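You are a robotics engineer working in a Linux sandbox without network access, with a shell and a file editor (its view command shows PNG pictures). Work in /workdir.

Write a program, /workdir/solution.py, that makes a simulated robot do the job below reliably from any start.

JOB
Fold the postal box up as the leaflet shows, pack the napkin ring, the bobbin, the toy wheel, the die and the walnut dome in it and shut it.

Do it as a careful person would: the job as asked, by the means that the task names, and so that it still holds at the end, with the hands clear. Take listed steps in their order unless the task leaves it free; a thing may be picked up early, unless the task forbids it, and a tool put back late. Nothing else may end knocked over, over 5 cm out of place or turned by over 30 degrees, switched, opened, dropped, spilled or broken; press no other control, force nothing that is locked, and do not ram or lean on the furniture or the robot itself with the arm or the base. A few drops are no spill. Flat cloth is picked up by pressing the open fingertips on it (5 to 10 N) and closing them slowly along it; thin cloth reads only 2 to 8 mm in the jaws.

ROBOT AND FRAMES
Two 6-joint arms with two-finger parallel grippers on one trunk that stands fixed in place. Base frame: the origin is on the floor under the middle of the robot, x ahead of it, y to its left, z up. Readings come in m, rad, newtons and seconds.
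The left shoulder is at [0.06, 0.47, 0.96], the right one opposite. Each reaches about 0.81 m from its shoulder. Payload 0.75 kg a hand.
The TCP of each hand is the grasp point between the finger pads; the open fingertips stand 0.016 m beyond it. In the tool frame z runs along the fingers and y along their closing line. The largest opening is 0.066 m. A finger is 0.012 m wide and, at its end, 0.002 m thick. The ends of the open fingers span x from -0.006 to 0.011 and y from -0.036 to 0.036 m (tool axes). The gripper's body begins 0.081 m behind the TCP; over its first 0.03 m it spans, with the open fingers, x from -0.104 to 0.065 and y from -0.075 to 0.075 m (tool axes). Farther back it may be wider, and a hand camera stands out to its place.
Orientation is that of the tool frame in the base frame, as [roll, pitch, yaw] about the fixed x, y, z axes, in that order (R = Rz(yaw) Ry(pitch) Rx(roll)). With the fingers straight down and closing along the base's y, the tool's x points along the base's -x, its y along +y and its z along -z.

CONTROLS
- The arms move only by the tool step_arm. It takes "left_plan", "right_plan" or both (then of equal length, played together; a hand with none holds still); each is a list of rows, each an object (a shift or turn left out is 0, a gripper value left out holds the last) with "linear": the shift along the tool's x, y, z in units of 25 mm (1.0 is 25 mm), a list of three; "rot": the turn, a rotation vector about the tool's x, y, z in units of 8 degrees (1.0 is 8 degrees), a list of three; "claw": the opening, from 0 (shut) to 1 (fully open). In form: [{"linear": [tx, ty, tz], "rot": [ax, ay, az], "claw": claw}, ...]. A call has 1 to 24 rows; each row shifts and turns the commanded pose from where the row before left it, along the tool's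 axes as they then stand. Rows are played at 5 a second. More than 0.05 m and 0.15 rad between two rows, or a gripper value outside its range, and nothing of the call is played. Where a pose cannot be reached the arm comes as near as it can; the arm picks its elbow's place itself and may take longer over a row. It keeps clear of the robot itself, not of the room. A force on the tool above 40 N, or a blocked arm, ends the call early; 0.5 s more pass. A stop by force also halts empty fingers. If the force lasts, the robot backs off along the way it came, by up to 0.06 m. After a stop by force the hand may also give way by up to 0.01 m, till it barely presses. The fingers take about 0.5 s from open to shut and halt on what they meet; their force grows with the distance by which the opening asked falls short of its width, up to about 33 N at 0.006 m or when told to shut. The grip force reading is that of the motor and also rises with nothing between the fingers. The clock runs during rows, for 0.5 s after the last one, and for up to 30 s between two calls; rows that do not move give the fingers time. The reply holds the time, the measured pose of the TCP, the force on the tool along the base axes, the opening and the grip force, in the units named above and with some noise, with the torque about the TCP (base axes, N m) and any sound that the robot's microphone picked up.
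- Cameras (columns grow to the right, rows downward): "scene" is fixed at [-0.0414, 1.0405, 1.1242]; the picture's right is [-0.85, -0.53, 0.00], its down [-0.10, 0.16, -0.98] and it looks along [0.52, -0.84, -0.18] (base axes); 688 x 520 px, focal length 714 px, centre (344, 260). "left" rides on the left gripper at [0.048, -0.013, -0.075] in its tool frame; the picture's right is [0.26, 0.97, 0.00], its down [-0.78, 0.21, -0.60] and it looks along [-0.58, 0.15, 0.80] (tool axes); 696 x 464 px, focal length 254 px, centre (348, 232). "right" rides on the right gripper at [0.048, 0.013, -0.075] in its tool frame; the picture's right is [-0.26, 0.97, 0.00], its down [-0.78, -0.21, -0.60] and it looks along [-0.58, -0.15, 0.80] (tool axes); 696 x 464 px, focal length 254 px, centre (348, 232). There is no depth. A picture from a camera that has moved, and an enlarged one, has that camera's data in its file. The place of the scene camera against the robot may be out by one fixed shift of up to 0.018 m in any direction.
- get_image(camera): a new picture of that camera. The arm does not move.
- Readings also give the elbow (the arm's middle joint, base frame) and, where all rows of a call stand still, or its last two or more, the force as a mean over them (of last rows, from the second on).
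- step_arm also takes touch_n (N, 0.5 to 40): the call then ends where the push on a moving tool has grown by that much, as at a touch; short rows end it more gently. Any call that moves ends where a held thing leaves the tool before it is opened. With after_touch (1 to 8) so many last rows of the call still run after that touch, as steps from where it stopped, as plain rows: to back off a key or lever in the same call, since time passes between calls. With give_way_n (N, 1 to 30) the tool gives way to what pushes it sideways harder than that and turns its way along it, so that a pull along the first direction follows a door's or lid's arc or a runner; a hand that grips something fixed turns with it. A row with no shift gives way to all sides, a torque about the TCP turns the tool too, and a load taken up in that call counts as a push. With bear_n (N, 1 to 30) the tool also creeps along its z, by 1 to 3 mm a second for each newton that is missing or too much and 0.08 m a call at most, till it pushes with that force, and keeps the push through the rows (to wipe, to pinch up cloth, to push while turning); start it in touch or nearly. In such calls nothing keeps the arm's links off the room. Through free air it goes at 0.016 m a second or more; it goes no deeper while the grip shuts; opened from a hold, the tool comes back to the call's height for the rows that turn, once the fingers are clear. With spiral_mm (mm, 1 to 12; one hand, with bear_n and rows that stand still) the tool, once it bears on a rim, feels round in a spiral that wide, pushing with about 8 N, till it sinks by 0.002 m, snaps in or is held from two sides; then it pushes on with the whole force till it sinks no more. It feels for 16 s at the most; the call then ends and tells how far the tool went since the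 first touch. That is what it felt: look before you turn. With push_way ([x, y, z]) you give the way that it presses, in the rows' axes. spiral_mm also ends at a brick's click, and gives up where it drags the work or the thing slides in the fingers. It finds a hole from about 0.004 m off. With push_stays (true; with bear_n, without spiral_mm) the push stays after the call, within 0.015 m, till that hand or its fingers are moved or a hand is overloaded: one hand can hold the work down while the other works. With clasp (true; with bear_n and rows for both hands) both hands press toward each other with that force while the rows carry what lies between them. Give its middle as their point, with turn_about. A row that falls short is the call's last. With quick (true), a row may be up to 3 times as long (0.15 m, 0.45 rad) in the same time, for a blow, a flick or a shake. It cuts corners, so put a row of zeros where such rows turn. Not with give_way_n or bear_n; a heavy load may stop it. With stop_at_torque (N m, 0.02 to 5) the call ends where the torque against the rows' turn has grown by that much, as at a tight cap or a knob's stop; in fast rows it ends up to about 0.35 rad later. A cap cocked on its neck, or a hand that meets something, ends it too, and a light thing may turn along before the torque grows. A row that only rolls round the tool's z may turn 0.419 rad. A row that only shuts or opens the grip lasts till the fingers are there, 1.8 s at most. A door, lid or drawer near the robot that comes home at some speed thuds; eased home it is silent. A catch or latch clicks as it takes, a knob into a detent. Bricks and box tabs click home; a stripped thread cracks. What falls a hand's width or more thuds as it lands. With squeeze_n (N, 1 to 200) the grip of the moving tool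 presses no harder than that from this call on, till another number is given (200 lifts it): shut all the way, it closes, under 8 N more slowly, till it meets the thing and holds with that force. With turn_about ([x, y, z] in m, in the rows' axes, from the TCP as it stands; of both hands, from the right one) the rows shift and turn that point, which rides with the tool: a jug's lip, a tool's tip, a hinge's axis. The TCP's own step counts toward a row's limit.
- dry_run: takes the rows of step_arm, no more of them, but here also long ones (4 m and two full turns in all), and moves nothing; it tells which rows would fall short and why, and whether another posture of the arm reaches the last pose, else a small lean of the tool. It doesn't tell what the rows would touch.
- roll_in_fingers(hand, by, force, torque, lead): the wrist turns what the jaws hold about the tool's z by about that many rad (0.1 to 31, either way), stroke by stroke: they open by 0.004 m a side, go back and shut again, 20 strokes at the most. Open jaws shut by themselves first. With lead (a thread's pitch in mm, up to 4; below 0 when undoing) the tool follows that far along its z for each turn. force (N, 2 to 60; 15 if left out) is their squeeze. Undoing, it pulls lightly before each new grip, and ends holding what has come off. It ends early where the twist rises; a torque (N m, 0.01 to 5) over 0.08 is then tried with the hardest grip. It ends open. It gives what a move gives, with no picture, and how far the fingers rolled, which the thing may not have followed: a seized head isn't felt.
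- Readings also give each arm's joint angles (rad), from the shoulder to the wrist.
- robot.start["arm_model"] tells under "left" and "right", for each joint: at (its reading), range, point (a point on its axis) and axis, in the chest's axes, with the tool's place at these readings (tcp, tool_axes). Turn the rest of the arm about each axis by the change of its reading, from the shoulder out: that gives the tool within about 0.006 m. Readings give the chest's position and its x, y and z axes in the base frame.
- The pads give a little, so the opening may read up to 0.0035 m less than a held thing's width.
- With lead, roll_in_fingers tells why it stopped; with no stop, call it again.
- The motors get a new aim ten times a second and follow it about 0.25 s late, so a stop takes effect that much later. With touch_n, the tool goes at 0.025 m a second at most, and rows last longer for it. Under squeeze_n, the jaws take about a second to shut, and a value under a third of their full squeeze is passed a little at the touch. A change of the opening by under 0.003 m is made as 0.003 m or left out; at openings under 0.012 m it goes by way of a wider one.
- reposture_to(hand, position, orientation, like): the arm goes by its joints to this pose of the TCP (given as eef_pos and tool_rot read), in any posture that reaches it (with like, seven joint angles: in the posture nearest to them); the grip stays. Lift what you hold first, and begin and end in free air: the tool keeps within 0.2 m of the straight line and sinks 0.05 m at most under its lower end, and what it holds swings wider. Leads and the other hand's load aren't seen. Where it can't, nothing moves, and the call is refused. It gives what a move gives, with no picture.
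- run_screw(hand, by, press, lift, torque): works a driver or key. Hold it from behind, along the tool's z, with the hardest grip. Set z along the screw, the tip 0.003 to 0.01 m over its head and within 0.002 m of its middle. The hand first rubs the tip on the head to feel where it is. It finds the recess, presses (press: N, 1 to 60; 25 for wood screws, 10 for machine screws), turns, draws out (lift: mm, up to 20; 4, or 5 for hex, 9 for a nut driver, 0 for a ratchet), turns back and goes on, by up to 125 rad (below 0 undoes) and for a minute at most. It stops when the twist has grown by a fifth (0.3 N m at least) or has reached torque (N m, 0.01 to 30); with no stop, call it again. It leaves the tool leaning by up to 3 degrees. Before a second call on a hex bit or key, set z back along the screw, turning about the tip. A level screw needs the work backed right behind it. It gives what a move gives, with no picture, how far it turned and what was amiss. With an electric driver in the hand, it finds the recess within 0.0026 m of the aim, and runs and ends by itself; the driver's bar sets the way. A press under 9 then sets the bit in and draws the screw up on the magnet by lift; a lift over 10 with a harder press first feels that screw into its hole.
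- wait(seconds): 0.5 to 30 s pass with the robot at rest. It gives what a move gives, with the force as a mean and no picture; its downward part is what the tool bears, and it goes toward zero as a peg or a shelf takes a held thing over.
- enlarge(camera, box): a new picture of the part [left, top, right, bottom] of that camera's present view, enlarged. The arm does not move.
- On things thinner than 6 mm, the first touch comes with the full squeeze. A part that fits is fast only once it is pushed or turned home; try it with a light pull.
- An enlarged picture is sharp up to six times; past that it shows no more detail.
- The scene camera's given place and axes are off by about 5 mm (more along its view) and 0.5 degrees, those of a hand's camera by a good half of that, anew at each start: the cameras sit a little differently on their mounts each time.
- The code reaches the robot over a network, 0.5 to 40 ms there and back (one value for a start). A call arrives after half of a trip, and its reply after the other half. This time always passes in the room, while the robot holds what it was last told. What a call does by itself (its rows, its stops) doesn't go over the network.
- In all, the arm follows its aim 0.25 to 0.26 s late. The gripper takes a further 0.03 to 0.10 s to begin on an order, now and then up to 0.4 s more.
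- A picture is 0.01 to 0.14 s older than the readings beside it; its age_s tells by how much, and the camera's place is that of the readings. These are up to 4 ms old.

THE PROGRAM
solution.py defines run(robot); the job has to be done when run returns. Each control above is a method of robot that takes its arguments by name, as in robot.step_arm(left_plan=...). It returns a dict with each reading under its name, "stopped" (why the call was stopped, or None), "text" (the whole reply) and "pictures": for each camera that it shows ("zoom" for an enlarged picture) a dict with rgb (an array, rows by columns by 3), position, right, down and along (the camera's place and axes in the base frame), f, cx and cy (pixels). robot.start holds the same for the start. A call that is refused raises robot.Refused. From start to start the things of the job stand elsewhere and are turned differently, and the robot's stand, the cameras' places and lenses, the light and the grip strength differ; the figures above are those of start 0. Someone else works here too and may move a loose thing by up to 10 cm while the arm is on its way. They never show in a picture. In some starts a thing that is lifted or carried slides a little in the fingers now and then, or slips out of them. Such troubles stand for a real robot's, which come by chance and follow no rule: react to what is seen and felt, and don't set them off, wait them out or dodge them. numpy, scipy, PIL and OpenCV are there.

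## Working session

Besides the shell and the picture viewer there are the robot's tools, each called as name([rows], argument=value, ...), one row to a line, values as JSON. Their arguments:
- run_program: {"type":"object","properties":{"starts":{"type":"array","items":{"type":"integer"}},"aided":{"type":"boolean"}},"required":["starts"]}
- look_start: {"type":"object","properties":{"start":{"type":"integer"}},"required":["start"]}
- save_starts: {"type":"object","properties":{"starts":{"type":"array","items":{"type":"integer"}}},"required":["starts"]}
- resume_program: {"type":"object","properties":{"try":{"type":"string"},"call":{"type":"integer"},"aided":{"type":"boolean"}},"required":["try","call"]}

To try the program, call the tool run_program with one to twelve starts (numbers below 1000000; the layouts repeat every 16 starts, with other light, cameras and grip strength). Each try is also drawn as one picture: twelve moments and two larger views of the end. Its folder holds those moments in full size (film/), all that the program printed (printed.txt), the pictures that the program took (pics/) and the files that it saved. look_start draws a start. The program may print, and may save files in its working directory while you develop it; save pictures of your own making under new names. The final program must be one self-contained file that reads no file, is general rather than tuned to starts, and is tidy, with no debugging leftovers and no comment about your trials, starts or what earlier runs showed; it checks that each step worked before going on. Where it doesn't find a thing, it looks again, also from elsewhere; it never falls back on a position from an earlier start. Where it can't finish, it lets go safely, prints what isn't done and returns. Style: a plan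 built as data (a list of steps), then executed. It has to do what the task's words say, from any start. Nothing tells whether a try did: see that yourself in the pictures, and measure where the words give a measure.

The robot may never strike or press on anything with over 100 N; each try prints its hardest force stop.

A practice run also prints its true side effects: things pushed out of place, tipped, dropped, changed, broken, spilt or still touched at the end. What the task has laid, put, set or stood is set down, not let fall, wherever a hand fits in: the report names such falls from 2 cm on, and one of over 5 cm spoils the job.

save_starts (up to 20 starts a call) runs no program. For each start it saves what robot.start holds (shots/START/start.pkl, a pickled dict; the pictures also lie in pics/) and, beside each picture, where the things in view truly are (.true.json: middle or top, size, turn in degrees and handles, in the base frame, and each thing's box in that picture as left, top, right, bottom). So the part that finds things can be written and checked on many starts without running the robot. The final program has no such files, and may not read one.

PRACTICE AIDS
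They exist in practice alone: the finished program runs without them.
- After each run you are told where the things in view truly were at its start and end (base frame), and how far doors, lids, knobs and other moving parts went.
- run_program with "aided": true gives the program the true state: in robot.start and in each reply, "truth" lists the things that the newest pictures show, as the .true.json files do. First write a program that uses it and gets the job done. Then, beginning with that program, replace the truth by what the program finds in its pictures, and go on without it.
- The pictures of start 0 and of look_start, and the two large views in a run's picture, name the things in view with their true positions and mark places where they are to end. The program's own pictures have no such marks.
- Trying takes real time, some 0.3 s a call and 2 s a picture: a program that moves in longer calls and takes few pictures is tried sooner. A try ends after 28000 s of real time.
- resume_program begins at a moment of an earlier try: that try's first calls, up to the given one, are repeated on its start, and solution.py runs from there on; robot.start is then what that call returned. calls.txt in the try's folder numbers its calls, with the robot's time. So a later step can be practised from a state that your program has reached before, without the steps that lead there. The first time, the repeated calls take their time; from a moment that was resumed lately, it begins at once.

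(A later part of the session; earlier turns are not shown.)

```bash
cd /workdir; cat src/a_math.py src/b_card.py src/c_vision.py src/d_arm.py
```

```text
import re
from copy import copy
from itertools import product

import cv2
import numpy as np
from scipy.optimize import least_squares
from scipy.spatial import cKDTree
from scipy.spatial.transform import Rotation

MM = 1e-3
DEG = np.pi / 180
X_, Y_, UP = np.eye(3)
TABLE = 0.74                    # height of the table top
HALF = 1.5 * MM                 # half the thickness of the card


class Failed(Exception):
    """A step could not be carried out."""


def cross(a, b):
    return np.array([a[1] * b[2] - a[2] * b[1], a[2] * b[0] - a[0] * b[2], a[0] * b[1] - a[1] * b[0]])


def skew(v):
    return np.array([[0, -v[2], v[1]], [v[2], 0, -v[0]], [-v[1], v[0], 0]])


def turn(v):
    """Rotation matrix of a rotation vector."""
    angle = np.sqrt(v[0] ** 2 + v[1] ** 2 + v[2] ** 2)
    if angle < 1e-12:
        return np.eye(3)
    k = skew(np.asarray(v) / angle)
    return np.eye(3) + np.sin(angle) * k + (1 - np.cos(angle)) * k @ k


def turn_of(R):
    """Rotation vector of a rotation matrix."""
    return Rotation.from_matrix(R).as_rotvec()


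def unit(v):
    v = np.asarray(v, float)
    return v / np.linalg.norm(v)


def wrap(a):
    return (a + np.pi) % (2 * np.pi) - np.pi


def axes(z, y):
    """Tool orientation with the fingers along z, closing as nearly along y as can be."""
    z = unit(z)
    y = unit(y - z * (y @ z))
    return np.column_stack([cross(y, z), y, z])


def inside(poly, pts):
    """Which of the 2D points lie in the polygon."""
    a, b = poly[None], np.roll(poly, -1, 0)[None]
    x, y = pts[:, 0, None], pts[:, 1, None]
    dy = b[..., 1] - a[..., 1]
    at = a[..., 0] + (y - a[..., 1]) * (b[..., 0] - a[..., 0]) / np.where(dy == 0, 1, dy)
    return (((a[..., 1] > y) != (b[..., 1] > y)) & (x < at)).sum(1) % 2 == 1


# ---------------------------------------------------------------- the blank
# Box frame: origin in the middle of the base, x towards the front wall, y towards the right side.

def make_panels():
    panels = {}

    def add(name, parent, hinge, out, outline, creases):
        out = np.array([*out, 0.0])
        panels[name] = dict(parent=parent, at=np.array([*hinge, 0]) * MM, out=out, axis=cross(out, UP),
                            poly=np.array(outline, float) * MM, creases=creases)

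    def both(half):
        return half + [(u, -v) for u, v in half[::-1]]

    def one(half, s):
        return [(u, s * v) for u, v in half]

    add("base", None, (0, 0), (1, 0), both([(86.7, 81.5), (-86.6, 81.5)]), {0, 1, 2, 3})
    for s, side in ((1, "right"), (-1, "left")):
        add(f"{side} side", "base", (0, s * 81.5), (0, s),
            one([(83, 81.5), (83, 124.5), (-83, 124.5), (-83, 81.5)], s), {0, 2, 3})
        add(f"{side} front ear", f"{side} side", (83.2, s * 103.5), (1, 0),
            one([(83, 84.7), (138.4, 84.7), (138.4, 112.1), (118, 122.4), (83, 122.4)], s), {4})
        add(f"{side} back ear", f"{side} side", (-83.2, s * 103.5), (-1, 0),
            one([(-83, 84.7), (-132.3, 84.7), (-132.3, 112.4), (-112.7, 122.5), (-83, 122.5)], s), {4})
    add("front wall", "base", (86.7, 0), (1, 0), both([(86.7, 81.5), (92, 82.7), (129.5, 82.7)]), {2, 5})
    add("wall top", "front wall", (129.5, 0), (1, 0), both([(129.5, 78.8), (136.5, 78.7)]), {1, 3})
    add("inner wall", "wall top", (136.5, 0), (1, 0),
        both([(136.5, 78.6), (176.4, 75.8), (176.4, 62), (179.4, 60), (179.4, 29), (176.4, 27)]), {11})
    add("back wall", "base", (-86.6, 0), (-1, 0), both([(-86.6, 81.6), (-129.7, 81.6)]), {1, 3})
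    add("lid", "back wall", (-129.7, 0), (-1, 0), both([(-129.7, 77.5), (-292.4, 77.5)]), {0, 1, 2, 3})
    for s, side in ((1, "right"), (-1, "left")):
        add(f"{side} lid wing", "lid", (-211, s * 77), (0, s),
            one([(-134.6, 77.5), (-136.1, 84.2), (-140.7, 91.2), (-148, 97.6), (-158.1, 104.6), (-173, 112),
                 (-270.9, 112), (-285.1, 77.5)], s), {7})
    add("lid flap", "lid", (-292.4, 0), (-1, 0), both([(-292.4, 72.7), (-326.4, 59.9)]), {3})
    return panels


PANELS = make_panels()
NAMES = list(PANELS)
SLOTS = [np.array([(77.6, s * 26.4), (81.8, s * 26.4), (81.8, s * 63), (77.6, s * 63)]) * MM for s in (1, -1)]


def carried_by(name):
    """Indices of the panels that move when this one turns."""
    out = [NAMES.index(name)]
    for other, panel in PANELS.items():
        if panel["parent"] == name:
            out += carried_by(other)
    return out


def make_edge_points(step=3.5 * MM):
    """Points on the cut edges of the flat blank, with their outward normals and panel indices."""
    rows = []
    for k, panel in enumerate(PANELS.values()):
        loops = [(panel["poly"], panel["creases"], 1)] + [(slot, (), -1) for slot in SLOTS if k == 0]
        for poly, creases, sense in loops:
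            ahead = np.roll(poly, -1, 0)
            sense *= np.sign((poly[:, 0] * ahead[:, 1] - poly[:, 1] * ahead[:, 0]).sum())
            for i, (a, b) in enumerate(zip(poly, ahead)):
                length = np.linalg.norm(b - a)
                if i in creases or length < 4 * MM:
                    continue
                t, n = (b - a) / length, max(1, round((length - 2 * MM) / step))
                for j in range(n):
                    u, v = a + t * (MM + (length - 2 * MM) * (j + 0.5) / n)
                    rows.append((u, v, 0, t[1] * sense, -t[0] * sense, 0, k))
    rows = np.array(rows)
    return rows[:, :3], rows[:, 3:6], rows[:, 6].astype(int)


CARRIED = {name: carried_by(name) for name in NAMES}
EDGE_AT, EDGE_OUT, EDGE_PANEL = make_edge_points()


def panel_frames(angles):
    """For each panel, the (R, t) that takes a point of the flat blank to the box frame."""
    frames = {"base": (np.eye(3), np.zeros(3))}
    for name, panel in list(PANELS.items())[1:]:
        R0, t0 = frames[panel["parent"]]
        R = turn(panel["axis"] * angles.get(name, 0.0))
        frames[name] = (R0 @ R, t0 + R0 @ (panel["at"] - R @ panel["at"]))
    return frames


def crease(name, angles):
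    """A panel's crease in the box frame: middle, direction of the unfolded panel, its inner normal, axis."""
    panel = PANELS[name]
    R, t = panel_frames(angles)[panel["parent"]]
    return R @ panel["at"] + t, R @ panel["out"], R[:, 2], R @ panel["axis"]


# ---------------------------------------------------------------- pictures

def nominal_mount(hand):
    """Place and axes (right, down, along) of a hand camera in its tool frame."""
    s = 1 if hand == "right" else -1
    along = unit([-0.5772, -0.1528 * s, 0.8022])
    right = unit([-0.256 * s, 0.9667, 0])
    right = unit(right - along * (right @ along))
    return np.array([48.2, 12.7 * s, -75.0]) * MM, np.column_stack([right, cross(along, right), along])


def stated_camera(pic):
    U, _, V = np.linalg.svd(np.column_stack([pic["right"], pic["down"], pic["along"]]))
    return np.array(pic["position"], float), U @ V


def project(pic, c, R, pts):
    """Pixels and depths of points seen from a camera at c with axes R."""
    Y = (pts - c) @ R
    centre = np.array([pic["cx"], pic["cy"]]) - 0.5
    return centre + pic["f"] * Y[..., :2] / np.maximum(Y[..., 2:], 1e-4), Y[..., 2]


def profiles(image, px, normals, offsets):
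    """Image values along short lines across an edge."""
    total = 0
    for side in (-1, 0, 1):
        start = px + side * normals[:, ::-1] * [1, -1]
        mx, my = [(start[:, j, None] + normals[:, j, None] * offsets).astype("f4") for j in (0, 1)]
        total = total + cv2.remap(image, mx, my, cv2.INTER_CUBIC, borderMode=cv2.BORDER_REPLICATE)
    return total / 3


def image_normals(px, ahead, outside):
    t = ahead - px
    n = (t / np.linalg.norm(t, axis=1)[:, None])[:, ::-1] * [1, -1]
    return n * np.sign(((outside - px) * n).sum(1))[:, None]


def finger_outline(opening):
    """Points on the fingers' silhouette (tool frame), points just ahead of them, and points inside."""
    rows = []
    for s in (1, -1):
        a, a2, b, b2, c = (np.array([x, s * (opening / MM / 2 + y), z]) * MM for x, y, z in (
            (7.6, 2.77, 16), (15.13, 18.76, -21.1), (-2.08, 0.2, 16), (-20.83, 5.36, -36.1), (7.6, 0.2, 16)))
        for p, q, ts in ((a, a2, np.linspace(0.1, 1, 10)), (b, b2, np.linspace(0.1, 1, 10)),
                         (c, b, np.linspace(0.3, 0.7, 4))):
            rows += [(p + (q - p) * t, p + (q - p) * (t + 0.01), (a2 + b2 + b + c) / 4) for t in ts]
    return np.array(rows).transpose(1, 0, 2)


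def fit_mount(pic, hand, opening):
    """Where the hand camera really sits, from the fingers in its picture; with the share that fitted."""
    c0, R0 = nominal_mount(hand)
    pts, ahead, within = finger_outline(opening)
    grey = pic["rgb"].astype("f4").mean(2)

    def pixels(d, p):
        return project(pic, c0 + d[:3] * MM, R0 @ turn(d[3:] * 1e-3), p)[0]

    d = np.zeros(6)
    for reach in (18, 12, 6, 4, 3):
        px = pixels(d, pts)
        n = -image_normals(px, pixels(d, ahead), pixels(d, within))
        offsets = np.arange(-reach - 1, reach + 1.1, 0.25)
        values = profiles(grey, px, n, offsets)
        rise = (values[:, 8:] - values[:, :-8]) * (values[:, :-8] < 75)
        found = rise.max(1) > 20
        edge = px + n * offsets[4:-4][rise.argmax(1)][:, None]
        fit = least_squares(lambda x: np.r_[((pixels(x, pts) - edge) * n).sum(1) * found, x * 0.1], d,
                            loss="soft_l1" if reach > 6 else "cauchy", f_scale=2 if reach > 6 else 0.5)
        d = fit.x
    return (c0 + d[:3] * MM, R0 @ turn(d[3:] * 1e-3)), np.mean(found & (np.abs(fit.fun[:-6]) < 0.5))


def place_edges(frames, eye, which=slice(None)):
    """Edge points on the faces turned to the eye, with outward and face normals, and how squarely they are seen."""
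    k = EDGE_PANEL[which]
    Rs = np.array([frames[name][0] for name in NAMES])[k]
    pts = np.einsum("nij,nj->ni", Rs, EDGE_AT[which]) + np.array([frames[name][1] for name in NAMES])[k]
    sight = eye - pts
    facing = (sight * Rs[:, :, 2]).sum(1) / np.linalg.norm(sight, axis=1)
    pts += Rs[:, :, 2] * (np.sign(facing) * HALF)[:, None]
    return pts, np.einsum("nij,nj->ni", Rs, EDGE_OUT[which]), Rs[:, :, 2], np.abs(facing)


def covered(frames, eye, pts, own):
    """Which points another panel hides from the eye, and which have one behind them."""
    hidden, backed = np.zeros((2, len(pts)), bool)
    for k, name in enumerate(NAMES):
        R, t = frames[name]
        a, b = (pts - t) @ R, (eye - t) @ R
        s = (np.sign(b[2]) * HALF * 0.9 - a[:, 2]) / (b[2] - a[:, 2] + 1e-12)
        hit = (s < 1) & (own != k) & inside(PANELS[name]["poly"], (a + s[:, None] * (b - a))[:, :2])
        hidden, backed = hidden | hit & (s > 0), backed | hit & (s <= 0)
    return hidden, backed


class View:
    """A picture prepared for fitting the card's edges."""

    def __init__(self, pic):
        self.pic = pic
        rgb = pic["rgb"].astype("f4")
        self.card = cv2.GaussianBlur(rgb[..., 0] - 0.5 * rgb[..., 2], (0, 0), 0.6)
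        self.warmth = cv2.GaussianBlur((rgb[..., 0] - rgb[..., 2]) / (rgb.sum(2) + 20), (0, 0), 1)
        black = (rgb.max(2) < 75) & (rgb[..., 0] - rgb[..., 2] < 8 + 0.2 * rgb[..., 0])
        parts = cv2.connectedComponents(cv2.morphologyEx(black.astype("u1"), cv2.MORPH_OPEN, np.ones((7, 7), "u1")))[1]
        black = np.isin(parts, np.r_[parts[0], parts[-1], parts[:, 0], parts[:, -1]]) & (parts > 0)
        self.robot = cv2.dilate(black.astype("u1"), np.ones((9, 9), "u1")).astype("f4")

    def edges(self, c, R, angles, which=slice(None)):
        """The edge points in sight: indices, pixels, outward normals in the picture, and whether card lies behind."""
        frames, i = panel_frames(angles), np.arange(len(EDGE_AT))[which]
        pts, out, face, facing = place_edges(frames, c, i)
        px, depth = project(self.pic, c, R, pts)
        size = np.array(self.card.shape[::-1])
        k = np.flatnonzero((facing > 0.12) & (depth > 0.02) & (px > 4).all(1) & (px < size - 5).all(1))
        k = k[self.robot[px[k, 1].astype(int), px[k, 0].astype(int)] == 0]
        hidden, backed = covered(frames, c, pts[k] + out[k] * MM, EDGE_PANEL[i[k]])
        k = k[~hidden]
        ahead = project(self.pic, c, R, pts[k] + np.cross(face[k], out[k]) * MM)[0]
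        normals = image_normals(px[k], ahead, project(self.pic, c, R, pts[k] + out[k] * MM)[0])
        return i[k], px[k], normals, backed[~hidden]

    def steps(self, px, n, reach):
        """How strongly the card ends at each offset across the given edge points."""
        offsets = np.arange(-reach - 1, reach + 1.1, 0.25)
        values = profiles(self.card, px, n, offsets)
        offsets = offsets[4:-4]
        return offsets, (values[:, :-8] - values[:, 8:]) * (profiles(self.robot, px, n, offsets) < 0.5)

    def slopes(self, c, R, angles, free, i, n):
        """Pixels of edge points, and how they move along their normals with the camera's pose and the free angles."""
        pts = place_edges(panel_frames(angles), c, i)[0]
        px, depth = project(self.pic, c, R, pts)
        slope = np.c_[n, -(n * ((pts - c) @ R)[:, :2]).sum(1) / depth] * (self.pic["f"] / depth)[:, None] @ R.T
        columns = [-slope, -np.cross(pts - c, slope)]
        for name in free:
            at, _, _, axis = crease(name, angles)
            moved = np.isin(EDGE_PANEL[i], CARRIED[name])
            columns.append(((np.cross(axis, pts - at) * slope).sum(1) * moved)[:, None])
        return px, np.hstack(columns)

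    def doubt(self, c, R, angles, free):
        """How uncertain a picture from there would leave the free angles and the box's place, in degrees and mm."""
        i, _, n, backed = self.edges(c, R, angles, slice(None, None, 3))
        J = self.slopes(c, R, angles, free, i, n)[1] * np.where(backed, 0.08, 0.3)[:, None]
        J = J * np.r_[[MM] * 3, [DEG] * (3 + len(free))]
        cov = np.linalg.inv(J.T @ J + np.diag(np.r_[8, 8, 2, 0.4, 0.4, 3, [10] * len(free)] ** -2.0))
        lever = np.c_[np.eye(3), skew(c) * DEG / MM]
        return np.sqrt(np.trace(cov[6:, 6:])) + 0.5 * np.sqrt(np.trace(lever @ cov[:6, :6] @ lever.T))

    def fit(self, c, R, angles, free, prior, reaches):
        """Refine the camera's pose in the box frame and the free angles; prior is their covariance."""
        angles, x, info = dict(angles), np.zeros(len(prior)), np.linalg.inv(prior)
        for reach in reaches:
            i, px, n, backed = self.edges(c, R, angles)
            i, px, n = i[~backed], px[~backed], n[~backed]
            if len(i) < 8:
                return None
            offsets, drop = self.steps(px, n, reach)
            j = (np.minimum(drop, 60) * np.exp(-0.72 * (offsets / reach) ** 2)).argmax(1)
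            row = np.arange(len(j))
            for _ in range(10):
                on = drop[row, np.minimum(j + 1, len(offsets) - 1)] > drop[row, j]
                j = j + on - (~on & (drop[row, np.maximum(j - 1, 0)] > drop[row, j]))
            edge, trust = px + n * offsets[j][:, None], np.clip((drop[row, j] - 6) / 15, 0, 1)
            for _ in range(4):
                px, J = self.slopes(c, R, angles, free, i, n)
                miss = ((edge - px) * n).sum(1)
                weight = trust / (1 + (5 * miss / reach) ** 2) ** 2 / (1 + reach / 4) ** 2
                normal = J.T @ (J * weight[:, None]) + info
                d = np.linalg.solve(normal, J.T @ (weight * miss) - info @ x)
                x, c, R = x + d, c + d[:3], turn(d[3:6]) @ R
                for name, change in zip(free, d[6:]):
                    angles[name] = angles.get(name, 0.0) + change
        good = (np.abs(miss) < 1.5) & (trust > 0.3)
        return dict(c=c, R=R, angles=angles, x=x, cov=np.linalg.inv(normal), good=good, panel=EDGE_PANEL[i])


# ---------------------------------------------------------------- the arms

JOINTS = [0, 1, 3, 4, 5, 6]     # the six real joints among the seven readings
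STIFFNESS = np.array([140, 265, 250, 55, 170, 24])              # N m / rad
DRAG = np.array([2, 20, 7, 3, 5, 3]) * 1e-3                     # lag of a joint that moves on, rad
PRESSED_DRAG = np.array([2, 10, 5, 3, 5, 3]) * 1e-3             # the same while a press takes the arm's weight
PRESSED_BIAS = np.array([0, 16, -6, 0, 0, 0]) * 1e-3
OPEN = 0.066                    # largest opening
TIP = np.array([2.75, 0, 16]) * MM                              # between the fingertips, tool frame


def shoulder(hand):
    return np.array([0.06, 0.47 if hand == "left" else -0.47, 0.96])


def forward(hand, q):
    """TCP, tool axes and Jacobian at these joint angles."""
    s = -1 if hand == "left" else 1
    p, R, points, spin = shoulder(hand), np.eye(3), [], []
    links = ((0, 0, 0), (0.06, 0, 0.3), (0, 0, 0.3), (0, 0, 0), (0, 0, 0), (0, 0, 0.2))
    for angle, axis, link in zip(q, (s * UP, Y_, Y_, s * UP, Y_, s * UP), links):
        points.append(p)
        spin.append(R @ axis)
        R = R @ turn(axis * angle)
        p = p + R @ link
    return p, R, np.vstack([np.cross(spin, p - np.array(points)).T, np.array(spin).T])


def inverse(hand, p, R):
    """Joint angles (elbow up, wrist bent down) for tool poses; NaN where they are out of reach."""
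    s = -1 if hand == "left" else 1
    w = p - 0.2 * R[..., 2] - shoulder(hand)
    r = np.hypot(w[..., 0], w[..., 1])
    far, upper, bend = np.hypot(r, w[..., 2]), np.hypot(0.06, 0.3), np.arctan2(0.06, 0.3)
    with np.errstate(invalid="ignore"):
        lift = np.arctan2(r, w[..., 2]) - np.arccos((upper ** 2 + far ** 2 - 0.09) / (2 * upper * far)) - bend
        elbow = np.pi - np.arccos((upper ** 2 + 0.09 - far ** 2) / (0.6 * upper)) + bend
    waist = np.arctan2(w[..., 1], w[..., 0])
    cw, sw, ce, se = np.cos(waist), np.sin(waist), np.cos(lift + elbow), np.sin(lift + elbow)
    forearm = np.stack([np.stack(row, -1) for row in (
        (cw * ce, sw * ce, -se), (-sw, cw, 0 * cw), (cw * se, sw * se, ce))], -2)
    M = forearm @ R
    return np.stack([s * waist, lift, elbow, s * np.arctan2(M[..., 1, 2], M[..., 0, 2]),
                     np.arccos(np.clip(M[..., 2, 2], -1, 1)), s * np.arctan2(M[..., 2, 1], -M[..., 2, 0])], -1)


def force_of(J, lag):
    """The force that a lag of the three big joints stands for."""
    return np.linalg.solve(J[:3, :3].T, (STIFFNESS * lag)[:3])


class Arm:
    """One arm: its readings, its calibration, and moves that allow for its joints' friction."""

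    def __init__(self, robot, hand, errors):
        self.robot, self.hand = robot, hand
        self.errors = errors    # joint offsets, tool shift, base shift, and what is left over near here
        self.clicked = False
        self.read(robot.start)
        sag = self.q[[1, 2, 4]].sum() - np.pi                   # the hand starts out told to point straight down
        self.command = forward(hand, (self.q - sag * np.array([0, 0.65, 0.3, 0, 0.05, 0])) * [1, 1, 1, 0, 1, 1])[:2]
        self.goal = self.q.copy()
        self.opening = OPEN
        self.sense = np.zeros(6)                                # the way that each joint last moved
        self.bias = np.array([0, -18, 0, 0, 0, 0]) * 1e-3       # lag that is left in free air
        self.trim = np.zeros(6)                                 # lag that is left under a press
        self.boost = 0.0                                        # force that a press has fallen short by
        self.travel = 0.0
        self.mount = nominal_mount(hand)
        self.other = None                                       # the other arm
        self.view = None                                        # a view with the open fingers in it

    def read(self, reply):
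        h = self.hand
        R = Rotation.from_euler("xyz", reply[h + "_tool_rot"]).as_matrix()
        self.q = inverse(h, np.array(reply[h + "_eef_pos"]), R)
        joints = np.array(reply[h + "_joint angles"])[JOINTS]
        if not np.abs(self.q - joints).max() < 0.02:
            self.q = joints
        self.force = np.array(reply.get(h + "_mean force", reply[h + "_force"]))
        self.torque = np.array(reply[h + "_wrist_torque"])
        self.width = reply[h + "_grip_width"]
        self.squeeze = reply[h + "_finger_force"]
        self.clicked |= bool(re.search("heard:.*click", reply["text"]))

    def pose(self, q=None):
        """Best estimate of the true TCP and tool axes."""
        e = self.errors
        p, R, _ = forward(self.hand, (self.q if q is None else q) + e[:6])
        return p + R @ e[6:9] + e[9:12] + e[12:15], turn(e[15:18]) @ R

    def tip(self, finger=0):
        """Where a fingertip (1 or -1 along the tool's y), or the point between them, is."""
        p, R = self.pose()
        return p + R @ (TIP + Y_ * finger * self.width / 2)

    def joints_for(self, p, R):
        e = self.errors
        R = turn(-e[15:18]) @ R
        return inverse(self.hand, p - R @ e[6:9] - e[9:12] - e[12:15], R) - e[:6]

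    def rows(self, q, opening, force=0.0, finger=0, shove=np.zeros(3)):
        """Rows that lead on to these joint angles, with what friction and a press on a fingertip ask for."""
        change = q - self.goal
        self.sense = np.clip(self.sense + change / 0.002, -1, 1)
        self.travel += np.abs(change).max()
        self.goal = q
        _, R, J = forward(self.hand, q)
        lever = R @ (TIP + Y_ * finger * self.width / 2)
        aim = q + self.bias + self.trim + DRAG * self.sense
        if force:
            load = -J.T @ np.r_[UP, cross(lever, UP)] / STIFFNESS
            aim = q + self.bias + min(force / 14, 1) * PRESSED_BIAS + PRESSED_DRAG * self.sense + self.trim
            aim += load * force + load * (self.boost + force_of(J, self.trim)[2]) * [1, 1, 1, 0, 0, 0]
        aim += J.T @ np.r_[shove, cross(lever, shove)] / STIFFNESS
        return self.rows_to(*forward(self.hand, aim)[:2], opening)

    def rows_to(self, p, R, opening):
        (p0, R0), rows = self.command, []
        shift, spin = p - p0, turn_of(R0.T @ R)
        n = int(max(np.linalg.norm(shift) / 0.049, np.linalg.norm(spin) / 0.145)) + 1
        for k in range(n):
            rows.append({"linear": (R0.T @ shift / n / 0.025).tolist(), "rot": (spin / n / (8 * DEG)).tolist()})
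            if opening != self.opening:
                rows[-1]["claw"] = float(np.clip((self.opening + (opening - self.opening) * (k + 1) / n) / OPEN, 0, 1))
            R0 = R0 @ turn(spin / n)
        self.command, self.opening = (p, R), opening
        return rows

    def send(self, rows, **options):
        """Play rows and give the row that they were stopped in, if any. A stop leaves both arms without their aims."""
        reply, other = self.robot.step_arm(**{self.hand + "_plan": rows}, **options), self.other
        self.read(reply)
        other.read(reply)
        if not reply["stopped"]:
            return None
        aim, self.goal, self.opening = other.command, self.q.copy(), self.width
        for arm in (self, other):
            arm.command = forward(arm.hand, arm.q)[:2]
        if "left the tool" not in reply["stopped"]:
            other.goal = other.q.copy()
            raise Failed(f"the {self.hand} arm was {reply['stopped']}")
        other.send(other.rows_to(*aim, other.opening))
        row = re.search(r"row (\d+)", reply["stopped"])
        return int(row[1]) if row else len(rows)

    def play(self, path, **options):
        """Go through a list of aims. Card that leaves the fingers is no reason to stay stopped."""
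        path = list(path)
        while path:
            rows, ends = [], []
            while len(ends) < len(path) and len(rows) < 19:
                rows += self.rows(*path[len(ends)])
                ends.append(len(rows))
            row = self.send(rows, **options)
            del path[:len(ends) if row is None else np.searchsorted(ends, row)]

    def line(self, poses, opening, step, spin):
        """Joint angles and openings along straight lines through poses, each (p, R) or (p, R, opening)."""
        (p0, R0), o0, path = self.pose(self.goal), self.opening, []
        for p, R, *given in poses:
            o = given[0] if given else o0 if opening is None else opening
            w = turn_of(R0.T @ R)
            n = int(max(np.linalg.norm(p - p0) / step, np.linalg.norm(w) / spin)) + 1
            for t in np.arange(1, n + 1) / n:
                q = self.joints_for(p0 + (p - p0) * t, R0 @ turn(w * t))
                if np.isnan(q).any():
                    raise Failed(f"out of the {self.hand} arm's reach")
                path.append((q, o if t == 1 else o0 + (o - o0) * t))
            p0, R0, o0 = p, R, o
        return path

    def learn(self, start):
        """After a move in free air, take the lag that is left into the joints' bias."""
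        if np.linalg.norm(self.pose(self.goal)[0] - self.pose()[0]) > 0.028:
            self.command, self.goal = forward(self.hand, self.q)[:2], self.q.copy()
            raise Failed(f"the {self.hand} arm fell short")
        moved = (np.abs(self.q - start) > 0.004) & (np.abs(self.sense) == 1)
        self.bias += np.where(moved, 0.8, 0.5) * np.clip(self.goal - self.q, -0.03, 0.03)
        self.bias = np.clip(self.bias, -0.045, 0.045)

    def move(self, poses, opening=None, step=6 * MM, spin=3 * DEG, rest=1, free=False, **options):
        """Go along straight lines through true tool poses."""
        start, path = self.q, self.line(poses, opening, step, spin)
        self.trim, self.boost = np.zeros(6), 0.0
        self.play(path + path[-1:] * rest, **options)
        if free:
            self.learn(start)

    def press(self, poses, force, finger=0, opening=None, step=6 * MM, spin=3 * DEG, shove=np.zeros(3), **options):
        """Go through poses while a fingertip bears down; what is amiss is made up for in the next call."""
        if not self.trim.any():
            self.sense[1:3] = 0
        qs, openings = zip(*self.line(poses, opening, step, spin))
        if openings[-1] != self.opening:                        # the fingers answer a row sooner than the arm
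            qs, openings = qs + qs[-1:], (self.opening,) + openings
        self.play([(q, o, force, finger, shove) for q, o in zip(qs, openings)], **options)
        self.adapt(force)

    def trace(self, poses, finger, shove, most=14.0, **options):
        """Go through poses against a load on a fingertip; what the arm is off by is made up for in the next call."""
        path = [(self.joints_for(p, R), opening, 0, finger, shove) for p, R, opening in poses]
        if np.isnan([step[0] for step in path]).any():
            raise Failed(f"out of the {self.hand} arm's reach")
        self.play(path + path[-1:], **options)
        self.trim = self.trim + 0.5 * (self.goal - self.q)
        self.trim *= min(1, most / np.linalg.norm(force_of(forward(self.hand, self.q)[2], self.trim)))

    def insist(self, pose, finger, shove, within=2 * MM, tries=3):
        """Keep at a pose till the fingertip is there."""
        for _ in range(tries):
            if np.linalg.norm(pose[0] + pose[1] @ (TIP + Y_ * finger * self.width / 2) - self.tip(finger)) < within:
                break
            self.trace([pose], finger, shove)

    def bear(self, pose, force, finger=0, shares=(0.5, 0.85, 1)):
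        """Build up a press at one pose. What the resting joints' friction holds back comes once they move."""
        for share in shares:
            self.press([pose], force * share, finger)
            self.boost = min(self.boost, 3)
            if self.force[2] > force - 2:
                break

    def adapt(self, force):
        J, miss = forward(self.hand, self.q)[2], self.goal - self.q
        miss -= np.linalg.lstsq(J, np.eye(6)[2] * (J[2] @ miss), rcond=0.01)[0]
        self.trim = np.clip(self.trim + 0.6 * miss, -0.06, 0.06)
        self.boost = np.clip(self.boost + 0.6 * (force - self.force[2]), -14, 14)

    def swing(self, postures, opening=None):
        """A move by the joints, in free air."""
        corners = np.array([self.goal, *np.atleast_2d(postures)])
        if np.isnan(corners).any():
            raise Failed(f"out of the {self.hand} arm's reach")
        start, self.trim = self.q, np.zeros(6)
        way = np.r_[0, np.cumsum((np.abs(np.diff(corners, axis=0)) * [1, 1, 1, 0.6, 0.6, 0.6]).max(1) + 1e-9)]
        n = int(way[-1] / 0.07) + 2
        at = way[-1] * (1 - np.cos(np.pi * np.r_[1:n + 1, n] / n)) / 2
        opening = self.opening if opening is None else opening
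        self.play([(np.array([np.interp(s, way, joint) for joint in corners.T]), opening) for s in at])
        self.learn(start)

    def settle(self, p, R, within=0.8 * MM, tries=3):
        """Come to rest at a pose in free air."""
        for _ in range(tries):
            self.move([(p, R)], free=True)
            now, axes_now = self.pose()
            if np.linalg.norm(now - p) < within and np.linalg.norm(turn_of(axes_now @ R.T)) < 0.7 * DEG:
                break

    def grip(self, opening, **options):
        for _ in range(2):
            if self.send([{"linear": [0, 0, 0], "claw": opening / OPEN}, {"linear": [0, 0, 0]}], **options) is None:
                break
        self.opening = opening
```

```bash
cd /workdir; cat src/e_space.py src/f_world.py src/g_survey.py src/m_run.py dev/stand.py dev/lib.py
```

```text
# ---------------------------------------------------------------- room for the arms
# A solid is (centre, axes, half sizes, radius of its upright corners).

HAND_BLOCKS = [((-20, 20), (-75, 75), (88, 125)),               # x, y and distance from the fingertips, mm: rail,
               ((20, 65), (-25, 25), (88, 125)),                # hand camera,
               ((-75, -20), (-35, 35), (100, 130)),             # bracket,
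               ((-120, -75), (-30, 30), (110, 155)),            # its end
               ((-35, 35), (-35, 35), (125, 216))]              # and wrist


def block(low, high, R=np.eye(3), origin=np.zeros(3), corner=0.0):
    low, high = np.array(low, float), np.array(high, float)
    return origin + R @ (low + high) / 2, R, np.abs(high - low) / 2, corner


def hand_points(step):
    grids = [np.meshgrid(*[np.linspace(a, b, int(np.ceil((b - a) / step)) + 1) for a, b in spans])
             for spans in HAND_BLOCKS]
    return (np.vstack([np.stack(g, -1).reshape(-1, 3) for g in grids]) * [1, 1, -1] + [0, 0, 16]) * MM


BODY, CORNERS = hand_points(22), hand_points(76)
FINGERS = np.array([(x, s * y, 16 - h) for s in (1, -1) for h in range(0, 89, 8)
                    for x in (max(-21, -2 - 0.36 * h), 2.7, min(18, 7.6 + 0.2 * h))
                    for y in (0.1 * h + 0.01, min(25, 2.7 + 0.43 * h))]) * MM
FINGER_CORNERS = [72 * s + 6 * h + k for s in (0, 1) for h in (0, 2, 4, 6, 8, 11) for k in (1, 5)]
ROBOT = [block((-0.3, -0.61, 0.78), (0.178, 0.61, 0.84))]
ROBOT += [block((-0.03, y - 0.09, 0.84), (0.15, y + 0.09, 0.93), corner=0.09) for y in (0.47, -0.47)]


def placed(pts, p, R):
    """Points of the tool frame at each of many tool poses."""
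    return p[..., None, :] + pts @ np.swapaxes(R, -1, -2)


def fingers_at(p, R, opening):
    return placed(FINGERS + np.sign(FINGERS) * Y_ * np.asarray(opening)[..., None, None] / 2, p, R)


def distance(pts, solids):
    """How far each point is from the nearest solid; below 0 inside one."""
    flat = np.ascontiguousarray(pts.reshape(-1, 3).T, "f4")
    least = np.ones(flat.shape[1], "f4")
    for centre, R, half, corner in solids:
        edge = np.float32(half - [corner, corner, 0])[:, None]
        x, y, z = np.abs(np.float32(R.T) @ flat - np.float32(centre @ R)[:, None]) - edge
        across = np.maximum(x, y)
        if corner:
            across = np.hypot(np.maximum(x, 0), np.maximum(y, 0)) + np.minimum(across, 0) - corner
        least = np.minimum(least, np.maximum(across, z))
    return least.reshape(pts.shape[:-1])


def hand_solids(p, R, opening):
    fingers = ((-21, 18), (-opening / MM / 2 - 22, opening / MM / 2 + 22), (30, 88))
    tips = ((-12, 13), (-opening / MM / 2 - 12, opening / MM / 2 + 12), (0, 30))
    return [block(*((np.array(spans).T * [1, 1, -1] + [0, 0, 16]) * MM), R, p)
            for spans in [*HAND_BLOCKS, fingers, tips]]


def panel_solids(angles, thick, skip=()):
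    """The panels that stand off the table, in the box frame."""
    solids = []
    for name, (R, t) in panel_frames(angles).items():
        poly = PANELS[name]["poly"]
        if name not in skip and (poly @ R[2, :2] + t[2]).max() > 6 * MM:
            solids.append(block((*poly.min(0), -thick), (*poly.max(0), thick), R, t))
    return solids


def link_points(hand, q, p, R):
    """Points along the middle of the forearm and the upper arm."""
    waist, lift = q[..., 0] * (-1 if hand == "left" else 1), q[..., 1]
    out = 0.06 * np.cos(lift) + 0.3 * np.sin(lift)
    elbow = np.stack([out * np.cos(waist), out * np.sin(waist), 0.3 * np.cos(lift) - 0.06 * np.sin(lift)], -1)
    wrist = p - 0.2 * R[..., 2] - shoulder(hand)
    pts = [elbow + (wrist - elbow) * t for t in np.linspace(0, 1, 7)] + [elbow * 0.8, elbow * 0.6]
    return shoulder(hand) + np.stack(pts, -2)


def joint_margin(q):
    """How far a run of postures stays from the joints' ends and from where the arm is straight, rad."""
    low, high = np.array([-2.9, -1.6, 0.42, -2.9, 0.22, -2.95]), np.array([2.9, 1.15, 2.9, 2.9, 2.1, 2.95])
    margin = (np.minimum(q - low, high - q) * [1, 2, 1, 1, 1, 1]).min((-1, -2))
    leap = np.abs(np.diff(q, axis=-2)).max((-1, -2), initial=0)
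    return np.where(leap < 2.2, np.nan_to_num(margin, nan=-1), -1)


def tool_at(at, along, closing, finger=0, opening=0.0):
    """The pose (p, R, opening) that puts a fingertip, or the point between the tips, at a place."""
    R = axes(np.array(along, float), np.array(closing, float))
    return np.array(at, float) - R @ (TIP + Y_ * finger * opening / 2), R, opening


def level(angle):
    return np.array([np.cos(angle), np.sin(angle), 0.0])


def leaning(angle, towards):
    """The direction of the fingers when the hand leans by an angle towards a level direction."""
    return -UP * np.cos(angle) - towards * np.sin(angle)


def raised(pose, by):
    return (pose[0] + UP * by, *pose[1:])


class Way:
    """One way to do a step: the poses that the hand passes (box frame), its cost and its own figures."""

    def __init__(self, poses, cost, support=(), **figures):
        self.cost = cost
        self.support = np.array(support, float).reshape(-1, 3)  # points that need the table under them
        self.p, self.R, self.opening = (np.array(part) for part in zip(*poses))
        self.role = None                                        # which hand it is for: "left", "front" and so on
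        self.helpers = []                                       # for each task of the other hand: its ways, and which suit
        self.body = placed(BODY, self.p, self.R)
        self.fingers = fingers_at(self.p, self.R, self.opening)
        self.outline = np.vstack([*placed(CORNERS, self.p, self.R), *self.fingers[:, FINGER_CORNERS]])
        self.last = np.vstack([self.body[-1, ::3], self.fingers[-1, FINGER_CORNERS]])
        self.__dict__.update(figures)

    def pose(self, k):
        return self.p[k], self.R[k], self.opening[k]

    def room(self, solids, for_fingers=()):
        """The least gap of the hand's body to the table and to solids, and of its fingers to others."""
        return min(self.body[..., 2].min() - 8 * MM, distance(self.body, solids).min(),
                   distance(self.fingers, for_fingers).min())

    def held_by(self, role, holders, during=slice(None)):
        """Give the other hand a task, to be done in one of those ways that these poses keep clear of."""
        mine = [solid for k in np.arange(len(self.p))[during] for solid in hand_solids(*self.pose(k))]
        theirs = np.array([holder.last for holder in holders])
        near = cKDTree(self.p[during] - 0.1 * self.R[during, :, 2]).query(theirs[:, ::4])[0].min(1) < 0.19
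        near[near] = distance(theirs[near], mine).min(1, initial=1) < 12 * MM
        self.role, self.helpers = role, [*self.helpers, (holders, np.flatnonzero(~near))]
        return self


# ---------------------------------------------------------------- what the robot knows

LOCAL = np.r_[[0.7 * MM] * 3, [0.2 * DEG] * 3]                  # pose error that changes from place to place
ARM_ERRORS = np.r_[np.array([0.3, 0.6, 0.8, 1, 1.8, 3.5]) * DEG, [1 * MM] * 3, [2.5 * MM] * 3, LOCAL]
HANDS = ("left", "right")
SIGHT = unit([-0.13, 0, 1])                                     # where a hand camera sees clear of the fingers
ITEMS = {"napkin ring": (42, 28), "bobbin": (34, 32), "toy wheel": (41, 20), "die": (30, 30),
         "walnut dome": (40, 28)}                               # width and height, mm


def box_frame(place):
    """Origin and axes of the box frame for a place (x, y, heading), or for many."""
    x, y, heading = np.moveaxis(np.asarray(place, float), -1, 0)
    c, s, zero = np.cos(heading), np.sin(heading), 0 * x
    B = np.stack([np.stack(row, -1) for row in ((c, -s, zero), (s, c, zero), (zero, zero, zero + 1))], -2)
    return np.stack([x, y, zero + TABLE + HALF], -1), B


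def item_solid(name, at, floor=TABLE):
    width, height = np.array(ITEMS[name]) * MM
    radius = width / 2 * (1.35 if name == "die" else 1)
    return block((-radius, -radius, 0), (radius, radius, height), origin=np.r_[at[:2], floor], corner=radius)


class World:
    """The arms, the box and the things round it; one filter follows the arms' errors and the box's place."""

    def __init__(self, robot):
        self.robot = robot
        self.x = np.zeros(39)
        self.P = np.diag(np.r_[ARM_ERRORS, ARM_ERRORS, 0, 0, 0] ** 2)
        self.arms = {hand: Arm(robot, hand, self.x[18 * k:18 * k + 18]) for k, hand in enumerate(HANDS)}
        self.arms["left"].other, self.arms["right"].other = self.arms["right"], self.arms["left"]
        self.angles = dict.fromkeys(NAMES[1:], 0.0)
        self.table = None                                       # the top as a solid
        self.fixed = list(ROBOT)                                # solids to keep clear of
        self.items = {}                                         # x, y and turn of each thing that lies on the table
        self.packed = {}                                        # the same of each that lies in the box

    @property
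    def place(self):
        return self.x[36:]

    def to_base(self, pose):
        t, B = box_frame(self.place)
        return (t + B @ pose[0], B @ pose[1], *pose[2:])

    def to_box(self, pose):
        t, B = box_frame(self.place)
        return ((pose[0] - t) @ B, B.T @ pose[1], *pose[2:])

    def point_in_box(self, at):
        t, B = box_frame(self.place)
        return (at - t) @ B

    def disturbed(self, shift=5 * MM, spin=2 * DEG):
        """The box may have moved by about so much."""
        self.P[36:, 36:] += np.diag([shift, shift, spin]) ** 2

    def shift(self, place):
        """The box, and what is in it, has gone to another place."""
        local = {name: self.point_in_box(np.r_[at[:2], 0]) for name, at in self.packed.items()}
        self.place[:] = place
        for name, at in local.items():
            self.packed[name][:2] = self.to_base((at, np.eye(3)))[0][:2]

    def camera(self, hand):
        arm = self.arms[hand]
        p, R = arm.pose()
        return p + R @ arm.mount[0], R @ arm.mount[1]

    def picture(self, hand):
        return self.robot.get_image(camera=hand)["pictures"][hand]

    def fit(self, hand, view, free=(), reaches=(24, 16, 10, 6, 4, 3), spread=8 * DEG):
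        """Fit the card's edges in a hand's picture. Gives the fit and what the filter needs to take it in."""
        arm, k = self.arms[hand], 18 * HANDS.index(hand)
        keep, arm.travel, near = np.exp(-arm.travel / 0.7), 0.0, slice(k + 12, k + 18)
        self.x[near] *= keep
        self.P[near] *= keep
        self.P[:, near] *= keep
        self.P[near, near] += np.diag(LOCAL ** 2) * (1 - keep ** 2)
        (p, R), (t, B), c = arm.pose(), box_frame(self.place), self.camera(hand)[0]
        H, lever = np.zeros((6, 39)), np.eye(6)
        lever[:3, 3:] = -skew(c - p)
        H[:, k:k + 6], H[:, near] = lever @ forward(hand, arm.q)[2], lever
        H[:3, k + 6:k + 9], H[:3, k + 9:k + 12] = R, np.eye(3)
        H[0, 36] = H[1, 37] = H[5, 38] = -1
        H[:3, 38] = -cross(UP, c - t)
        H = np.vstack([B.T @ H[:3], B.T @ H[3:]])
        prior = np.eye(6 + len(free)) * spread ** 2
        prior[:6, :6] = S = H @ self.P @ H.T + np.diag([0.2 * MM] * 3 + [0.05 * DEG] * 3) ** 2
        fit = view.fit(*self.to_box(self.camera(hand)), self.angles, free, prior, reaches)
        return fit and dict(fit, gain=self.P @ H.T @ np.linalg.inv(S), prior=S)

    def take_in(self, fit):
        self.x += fit["gain"] @ fit["x"][:6]
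        self.P -= fit["gain"] @ (fit["prior"] - fit["cov"][:6, :6]) @ fit["gain"].T
        self.angles = fit["angles"]

    # ---- moves in free air

    def obstacles(self, hand, but=None, arms=True, thick=4 * MM):
        """All solids that this arm has to keep clear of."""
        t, B = box_frame(self.place)
        solids = self.fixed + [(t + B @ c, B @ R, half, 0) for c, R, half, _ in panel_solids(self.angles, thick)]
        solids += [item_solid(name, at) for name, at in {**self.items, **self.packed}.items() if name != but]
        return solids + self.other_arm(hand) * arms

    def other_arm(self, hand):
        other = self.arms[hand].other
        links = link_points(other.hand, other.q, *other.pose())
        return [block(at - 0.035, at + 0.035) for at in links] + hand_solids(*other.pose(), other.width)

    def crowded(self, hand, pose):
        """Whether the other arm is in the way of a hand that goes to this pose."""
        return distance(placed(BODY, *pose[:2]), self.other_arm(hand)).min() < 0.05

    def gaps(self, hand, p, R, opening):
        """How far the arm stays from everything at each of these tool poses."""
        solids = self.obstacles(hand)
        pts = np.concatenate([placed(BODY, p, R), fingers_at(p, R, opening)], -2)
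        links = link_points(hand, np.nan_to_num(self.arms[hand].joints_for(p, R)), p, R)
        return np.minimum(np.minimum(distance(pts, solids), pts[..., 2] - TABLE).min(-1),
                          distance(links, solids).min(-1) - 0.035)

    def travel(self, hand, pose):
        """Bring a hand to a pose (p, R, opening) of the base frame, over whatever stands between."""
        arm = self.arms[hand]
        start, end = arm.goal, arm.joints_for(*pose[:2])
        if np.isnan(end).any():
            raise Failed(f"out of the {hand} arm's reach")
        best = None
        for up in (0, 0.12, 0.25, 0.4, 0.6, 0.85):
            for back in (0, 0.35, 0.7)[:3 if up else 1]:
                lift = up * np.array([0, -1, back, 0, 0.3 * back, 0])
                corners = np.array([start, start + lift, end + lift, end])
                qs = np.vstack([np.linspace(a, b, int(np.abs(b - a).max() / 0.06) + 2)
                                for a, b in zip(corners, corners[1:])])
                p, R = (np.array(part) for part in zip(*map(arm.pose, qs)))
                gaps = self.gaps(hand, p, R, max(arm.width, pose[2]))
                ends = np.minimum(gaps[0] + 0.3 * np.linalg.norm(p - p[0], axis=1),
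                                  gaps[-1] + 0.3 * np.linalg.norm(p - p[-1], axis=1))
                short = (np.minimum(ends - 3 * MM, 35 * MM) - gaps).max()
                if best is None or short < best[0] - 2 * MM:
                    best = short, gaps.min() - min(gaps[0], gaps[-1], 0), corners[1:]
            if best[0] <= 0:
                break
        if best[1] < -2 * MM:
            raise Failed(f"the {hand} arm has no free way")
        arm.swing(best[2], pose[2])

    def ferry(self, hand, name, pose, height):
        """Carry a thing level to a pose, round the raised lid and whatever else stands higher."""
        arm, solids = self.arms[hand], self.obstacles(hand, name)
        (p0, R0), (p1, R1) = arm.pose(arm.goal), pose
        spin = wrap(np.arctan2(*(R1 @ R0.T)[1::-1, 0]))
        tip0, tip1, ts = p0 + R0 @ TIP, p1 + R1 @ TIP, np.linspace(0, 1, 25)[:, None]
        tip0[2], side, best = tip1[2], cross(UP, unit(tip1 - tip0 + 1e-6)), (-9, None)
        for bulge, whole in product((0, 0.06, -0.06, 0.12, -0.12, 0.2, -0.2), (0, -np.sign(spin))):
            tips = tip0 + (tip1 - tip0) * ts + side * bulge * np.sin(np.pi * ts)
            R = box_frame(ts * UP * (spin + 2 * np.pi * whole))[1] @ R0
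            p = tips - R @ TIP
            q = arm.joints_for(p, R)
            if joint_margin(q) > -0.05 and np.abs(q[-1] - arm.joints_for(p1, R1)).max() < 0.1:
                load = tips * [1, 1, 0] + UP * (TABLE + height + 0.024)
                gap = min(distance(placed(BODY, p, R), solids).min() - 0.012, distance(load, solids).min() - 0.024,
                          distance(fingers_at(p, R, arm.width), solids).min() - 0.005)
                score = min(gap, 0.004) - 0.01 * abs(bulge) - 0.002 * abs(whole)
                best = max(best, (score, list(zip(p, R))), key=lambda option: option[0])
        if best[0] < -0.008:
            raise Failed(f"there is no way to carry the {name}")
        arm.move(best[1][:1] + best[1][2::2], step=25 * MM, spin=8 * DEG, free=True)

    def rest(self, hand):
        """Draw an arm back over the robot's deck."""
        pose = tool_at(np.r_[shoulder(hand)[:2] + (0.22, 0), 1.08], -UP, Y_, 0, OPEN)
        if np.linalg.norm(self.arms[hand].pose()[0] - pose[0]) > 0.03:
            self.travel(hand, pose)

    def vantages(self, hand, target, reach, tilts, lowest=0.0):
        """Tool poses from which a hand's camera sees a point from so far, with how far the joints have to go."""
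        arm = self.arms[hand]
        sights = [leaning(tilt * DEG, level(side * DEG)) for tilt in tilts for side in range(0, 360, 30 if tilt else 360)]
        clear = axes(SIGHT, arm.mount[1][:, 0]).T
        R = np.array([axes(sight, level(yaw * DEG)) @ clear for sight in sights for yaw in range(0, 360, 20)])
        p = target - reach * R @ SIGHT - R @ arm.mount[0]
        q = arm.joints_for(p, R)
        far = (np.abs(q - arm.goal) * [1, 1, 1, 0.5, 0.5, 0.5]).max(1)
        i = np.flatnonzero((joint_margin(q[:, None]) > 0.08) & (p[:, 2] > lowest))
        i = i[self.gaps(hand, p[i], R[i], OPEN) > 0.025] if len(i) else i
        return [((p[k], R[k], OPEN), far[k]) for k in i[np.argsort(far[i])]]

    # ---- looking at the box

    def look(self, hand, free=()):
        """Check and refine the box's place from where the hand is."""
        view = View(self.picture(hand))
        fit = self.fit(hand, view, free, spread=3 * DEG)
        seen(self, hand, fit, free)
        if fit and fit["good"].mean() > 0.55:
            self.take_in(fit)

    def inspect(self, hand, free=()):
        """Look at the box from where its edges tell most about its place and these panels' angles."""
        arm, frames, options = self.arms[hand], panel_frames(self.angles), []
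        pts = place_edges(frames, UP, np.isin(EDGE_PANEL, CARRIED[free[-1]] if free else range(8)))[0]
        target = self.to_base((pts.mean(0) * 0.8, np.eye(3)))[0]
        for reach in (0.24, 0.32):
            near = self.vantages(hand, target, reach, (0, 18, 36, 52), TABLE + 0.11)[:90]
            for pose, far in near[:10] + near[10::3]:
                camera = self.to_box((pose[0] + pose[1] @ arm.mount[0], pose[1] @ arm.mount[1]))
                options.append((arm.view.doubt(*camera, self.angles, free) + 0.8 * far, pose))
        if not options:
            raise Failed(f"the {hand} hand can't see the box")
        self.travel(hand, min(options, key=lambda option: option[0])[1])
        measure(self, hand, free, min(option[0] for option in options))


# ---------------------------------------------------------------- finding the box and the table

CELL = 4 * MM
GRID = np.stack([*np.meshgrid(np.arange(-0.1, 1.1, CELL), np.arange(-0.9, 0.9, CELL), indexing="ij")], -1)
GRID = np.dstack([GRID, np.full(GRID.shape[:2], TABLE)])


def on_table(view, c, R, image):
    """An image as it lies on the table's plane, and which cells of it the picture shows."""
    px, depth = project(view.pic, c, R, GRID)
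    mx, my = px.astype("f4").transpose(2, 0, 1)
    hidden = cv2.remap(view.robot, mx, my, cv2.INTER_NEAREST, borderValue=1)
    return cv2.remap(image, mx, my, cv2.INTER_LINEAR), (hidden == 0) & (depth > 0.02)


def card_map(view, c, R):
    """1 where the table's plane shows card, -1 where it shows something cold, 0 where nothing is known."""
    warmth, seen = on_table(view, c, R, view.warmth)
    return np.clip(warmth / 0.06, -1, 1) * seen


def search_box(evidence, angles, eye, near, headings, span):
    """The place of the box whose outline, as seen from the eye, best fits a card map; with a score up to 1."""
    best, frames, half = (-1, near), panel_frames(angles), 100
    allowed = np.linalg.norm(GRID[..., :2] - near[:2], axis=2) <= span
    padded = cv2.copyMakeBorder(evidence.astype("f4"), *[half] * 4, cv2.BORDER_CONSTANT)
    rows, columns = (np.flatnonzero(allowed.any(k)) for k in (1, 0))
    window = np.s_[rows[0]:rows[-1] + 1, columns[0]:columns[-1] + 1]
    padded = padded[rows[0]:rows[-1] + 1 + 2 * half, columns[0]:columns[-1] + 1 + 2 * half]
    for heading in headings:
        t, B = box_frame([*near[:2], heading])
        mask = np.zeros((2 * half + 1,) * 2, "u1")
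        for name, (R, at) in frames.items():
            pts = (PANELS[name]["poly"] @ R[:, :2].T + at) @ B.T + t
            pts = eye + (pts - eye) * ((eye[2] - TABLE) / np.maximum(eye[2] - pts[:, 2], 0.02))[:, None]
            cv2.fillPoly(mask, [np.round(((pts - t)[:, 1::-1] / CELL + half) * 8).astype("i4")], 1, shift=3)
        ring = cv2.dilate(mask, cv2.getStructuringElement(cv2.MORPH_ELLIPSE, (11, 11))) - mask
        pattern = (mask / mask.sum() - ring / max(ring.sum(), 1)).astype("f4") / 2
        score = np.where(allowed[window], cv2.matchTemplate(padded, pattern, cv2.TM_CCORR), -1)
        if score.max() > best[0]:
            best = score.max(), np.r_[GRID[window].reshape(-1, 3)[score.argmax(), :2], heading]
    return best


# ---------------------------------------------------------------- the job

def make_plan():
    plan = [Fold(f"{side} side", *angles) for side in ("right", "left") for angles in ((24, 30), (55, 68), (84, 89, True))]
    plan += [Ear(f"{side} {end} ear") for end in ("front", "back") for side in ("right", "left")]
    plan += [Fold("inner wall", 16, 21), Fold("inner wall", 52, 62), Lock()]
    plan += [Fold(f"{side} lid wing", *angles) for side in ("right", "left") for angles in ((50, 68), (88, 94, True))]
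    plan += [Fold("lid flap", 25, 54, True), Fold("lid flap", 50, 56, True)]
    return plan + [Lift(), Raise(), *map(Pack, ITEMS), Shut()]


def let_go(world):
    """After a mishap: take the weight off, open the fingers and lift the hands clear."""
    for arm in world.arms.values():
        try:
            p, R = arm.pose()
            if arm.tip()[2] < TABLE + 0.1 or arm.width < 0.03:
                arm.opening = arm.width if arm.squeeze < 5 else arm.opening
                arm.move([(p + UP * 4 * MM, R)])
                arm.grip(min(OPEN, arm.width + 0.012 * (arm.squeeze > 2)), squeeze_n=200)
                arm.move([(p + UP * 0.02, R), (p + UP * 0.08, R)], step=12 * MM)
        except (Failed, world.robot.Refused) as trouble:
            print(f"While letting go: {trouble}.")


def carry_out(world, planner, steps):
    """Do the first of these steps, and try again till the pictures show it done."""
    step = steps[0]
    for _ in range(step.tries):
        if step.done(world):
            return
        try:
            way = planner.prepare(steps)
            if way.role is None:
                world.rest(HANDS[way.hand == "left"])
            step.do(world, way, *[planner] * isinstance(step, Pack))
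        except (Failed, world.robot.Refused) as trouble:
            print(f"Trying to {step.what}: {trouble}.")
            let_go(world)
            world.find_box()
    if not step.done(world):
        raise Failed(f"could not {step.what}")
"""stand-ins from the truth, for offline work"""
from lib import *
def room_from_truth(w,T):
    square=abs(T['postal box']['yaw'])>160
    a=(90 if square else 45)*DEG; B=turn(UP*a)
    s0,s1,d0,d1=(-.72,.36,.41,.89) if square else (-.53,.55,.225,.705)
    o=np.zeros(3)
    w.table=block((s0,-d1,.5),(s1,-d0,1),B)
    L=T.get('leaflet') or (dict(centre=[.805,-.185],yaw=-90) if square else dict(centre=[.42,-.425],yaw=-135))
    y=(L['yaw']+180)*DEG; A=turn(UP*y); foot=np.r_[L['centre'][:2],TABLE]+A[:,1]*.0965
    w.fixed=list(ROBOT)+[block((-2,-d1-1,0),(2,-d1,3),B),block((s1+.01,-d1,0),(s1+1,-d0,TABLE+.11),B),block((-.21,-.15,0),(.21,0,.31),A@turn(X_*32*DEG),foot)]
    w.items={k:np.r_[T[k]['centre'][:2],T[k]['yaw']*DEG] for k in ITEMS}
    t=T['postal box']; w.place[:]=*t['centre'][:2],wrap((t['yaw']-90)*DEG)
def offline(n):
    s,T=start_of(n)
    class R: start=s
    w=World(R); room_from_truth(w,T); return w
import sys,pickle,glob,json,time
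for f in sorted(glob.glob('/workdir/src/[a-y]_*.py')): exec(compile(open(f).read(),f,'exec'))
np.set_printoptions(linewidth=200,suppress=True)
def start_of(n):
    s=pickle.load(open(f'/workdir/shots/{n}/start.pkl','rb')); T={}
    for f in glob.glob(f'/workdir/shots/{n}/pics/*.true.json'):
        for t in json.load(open(f))['things']: T[t['name']]=t
    return s,T
```

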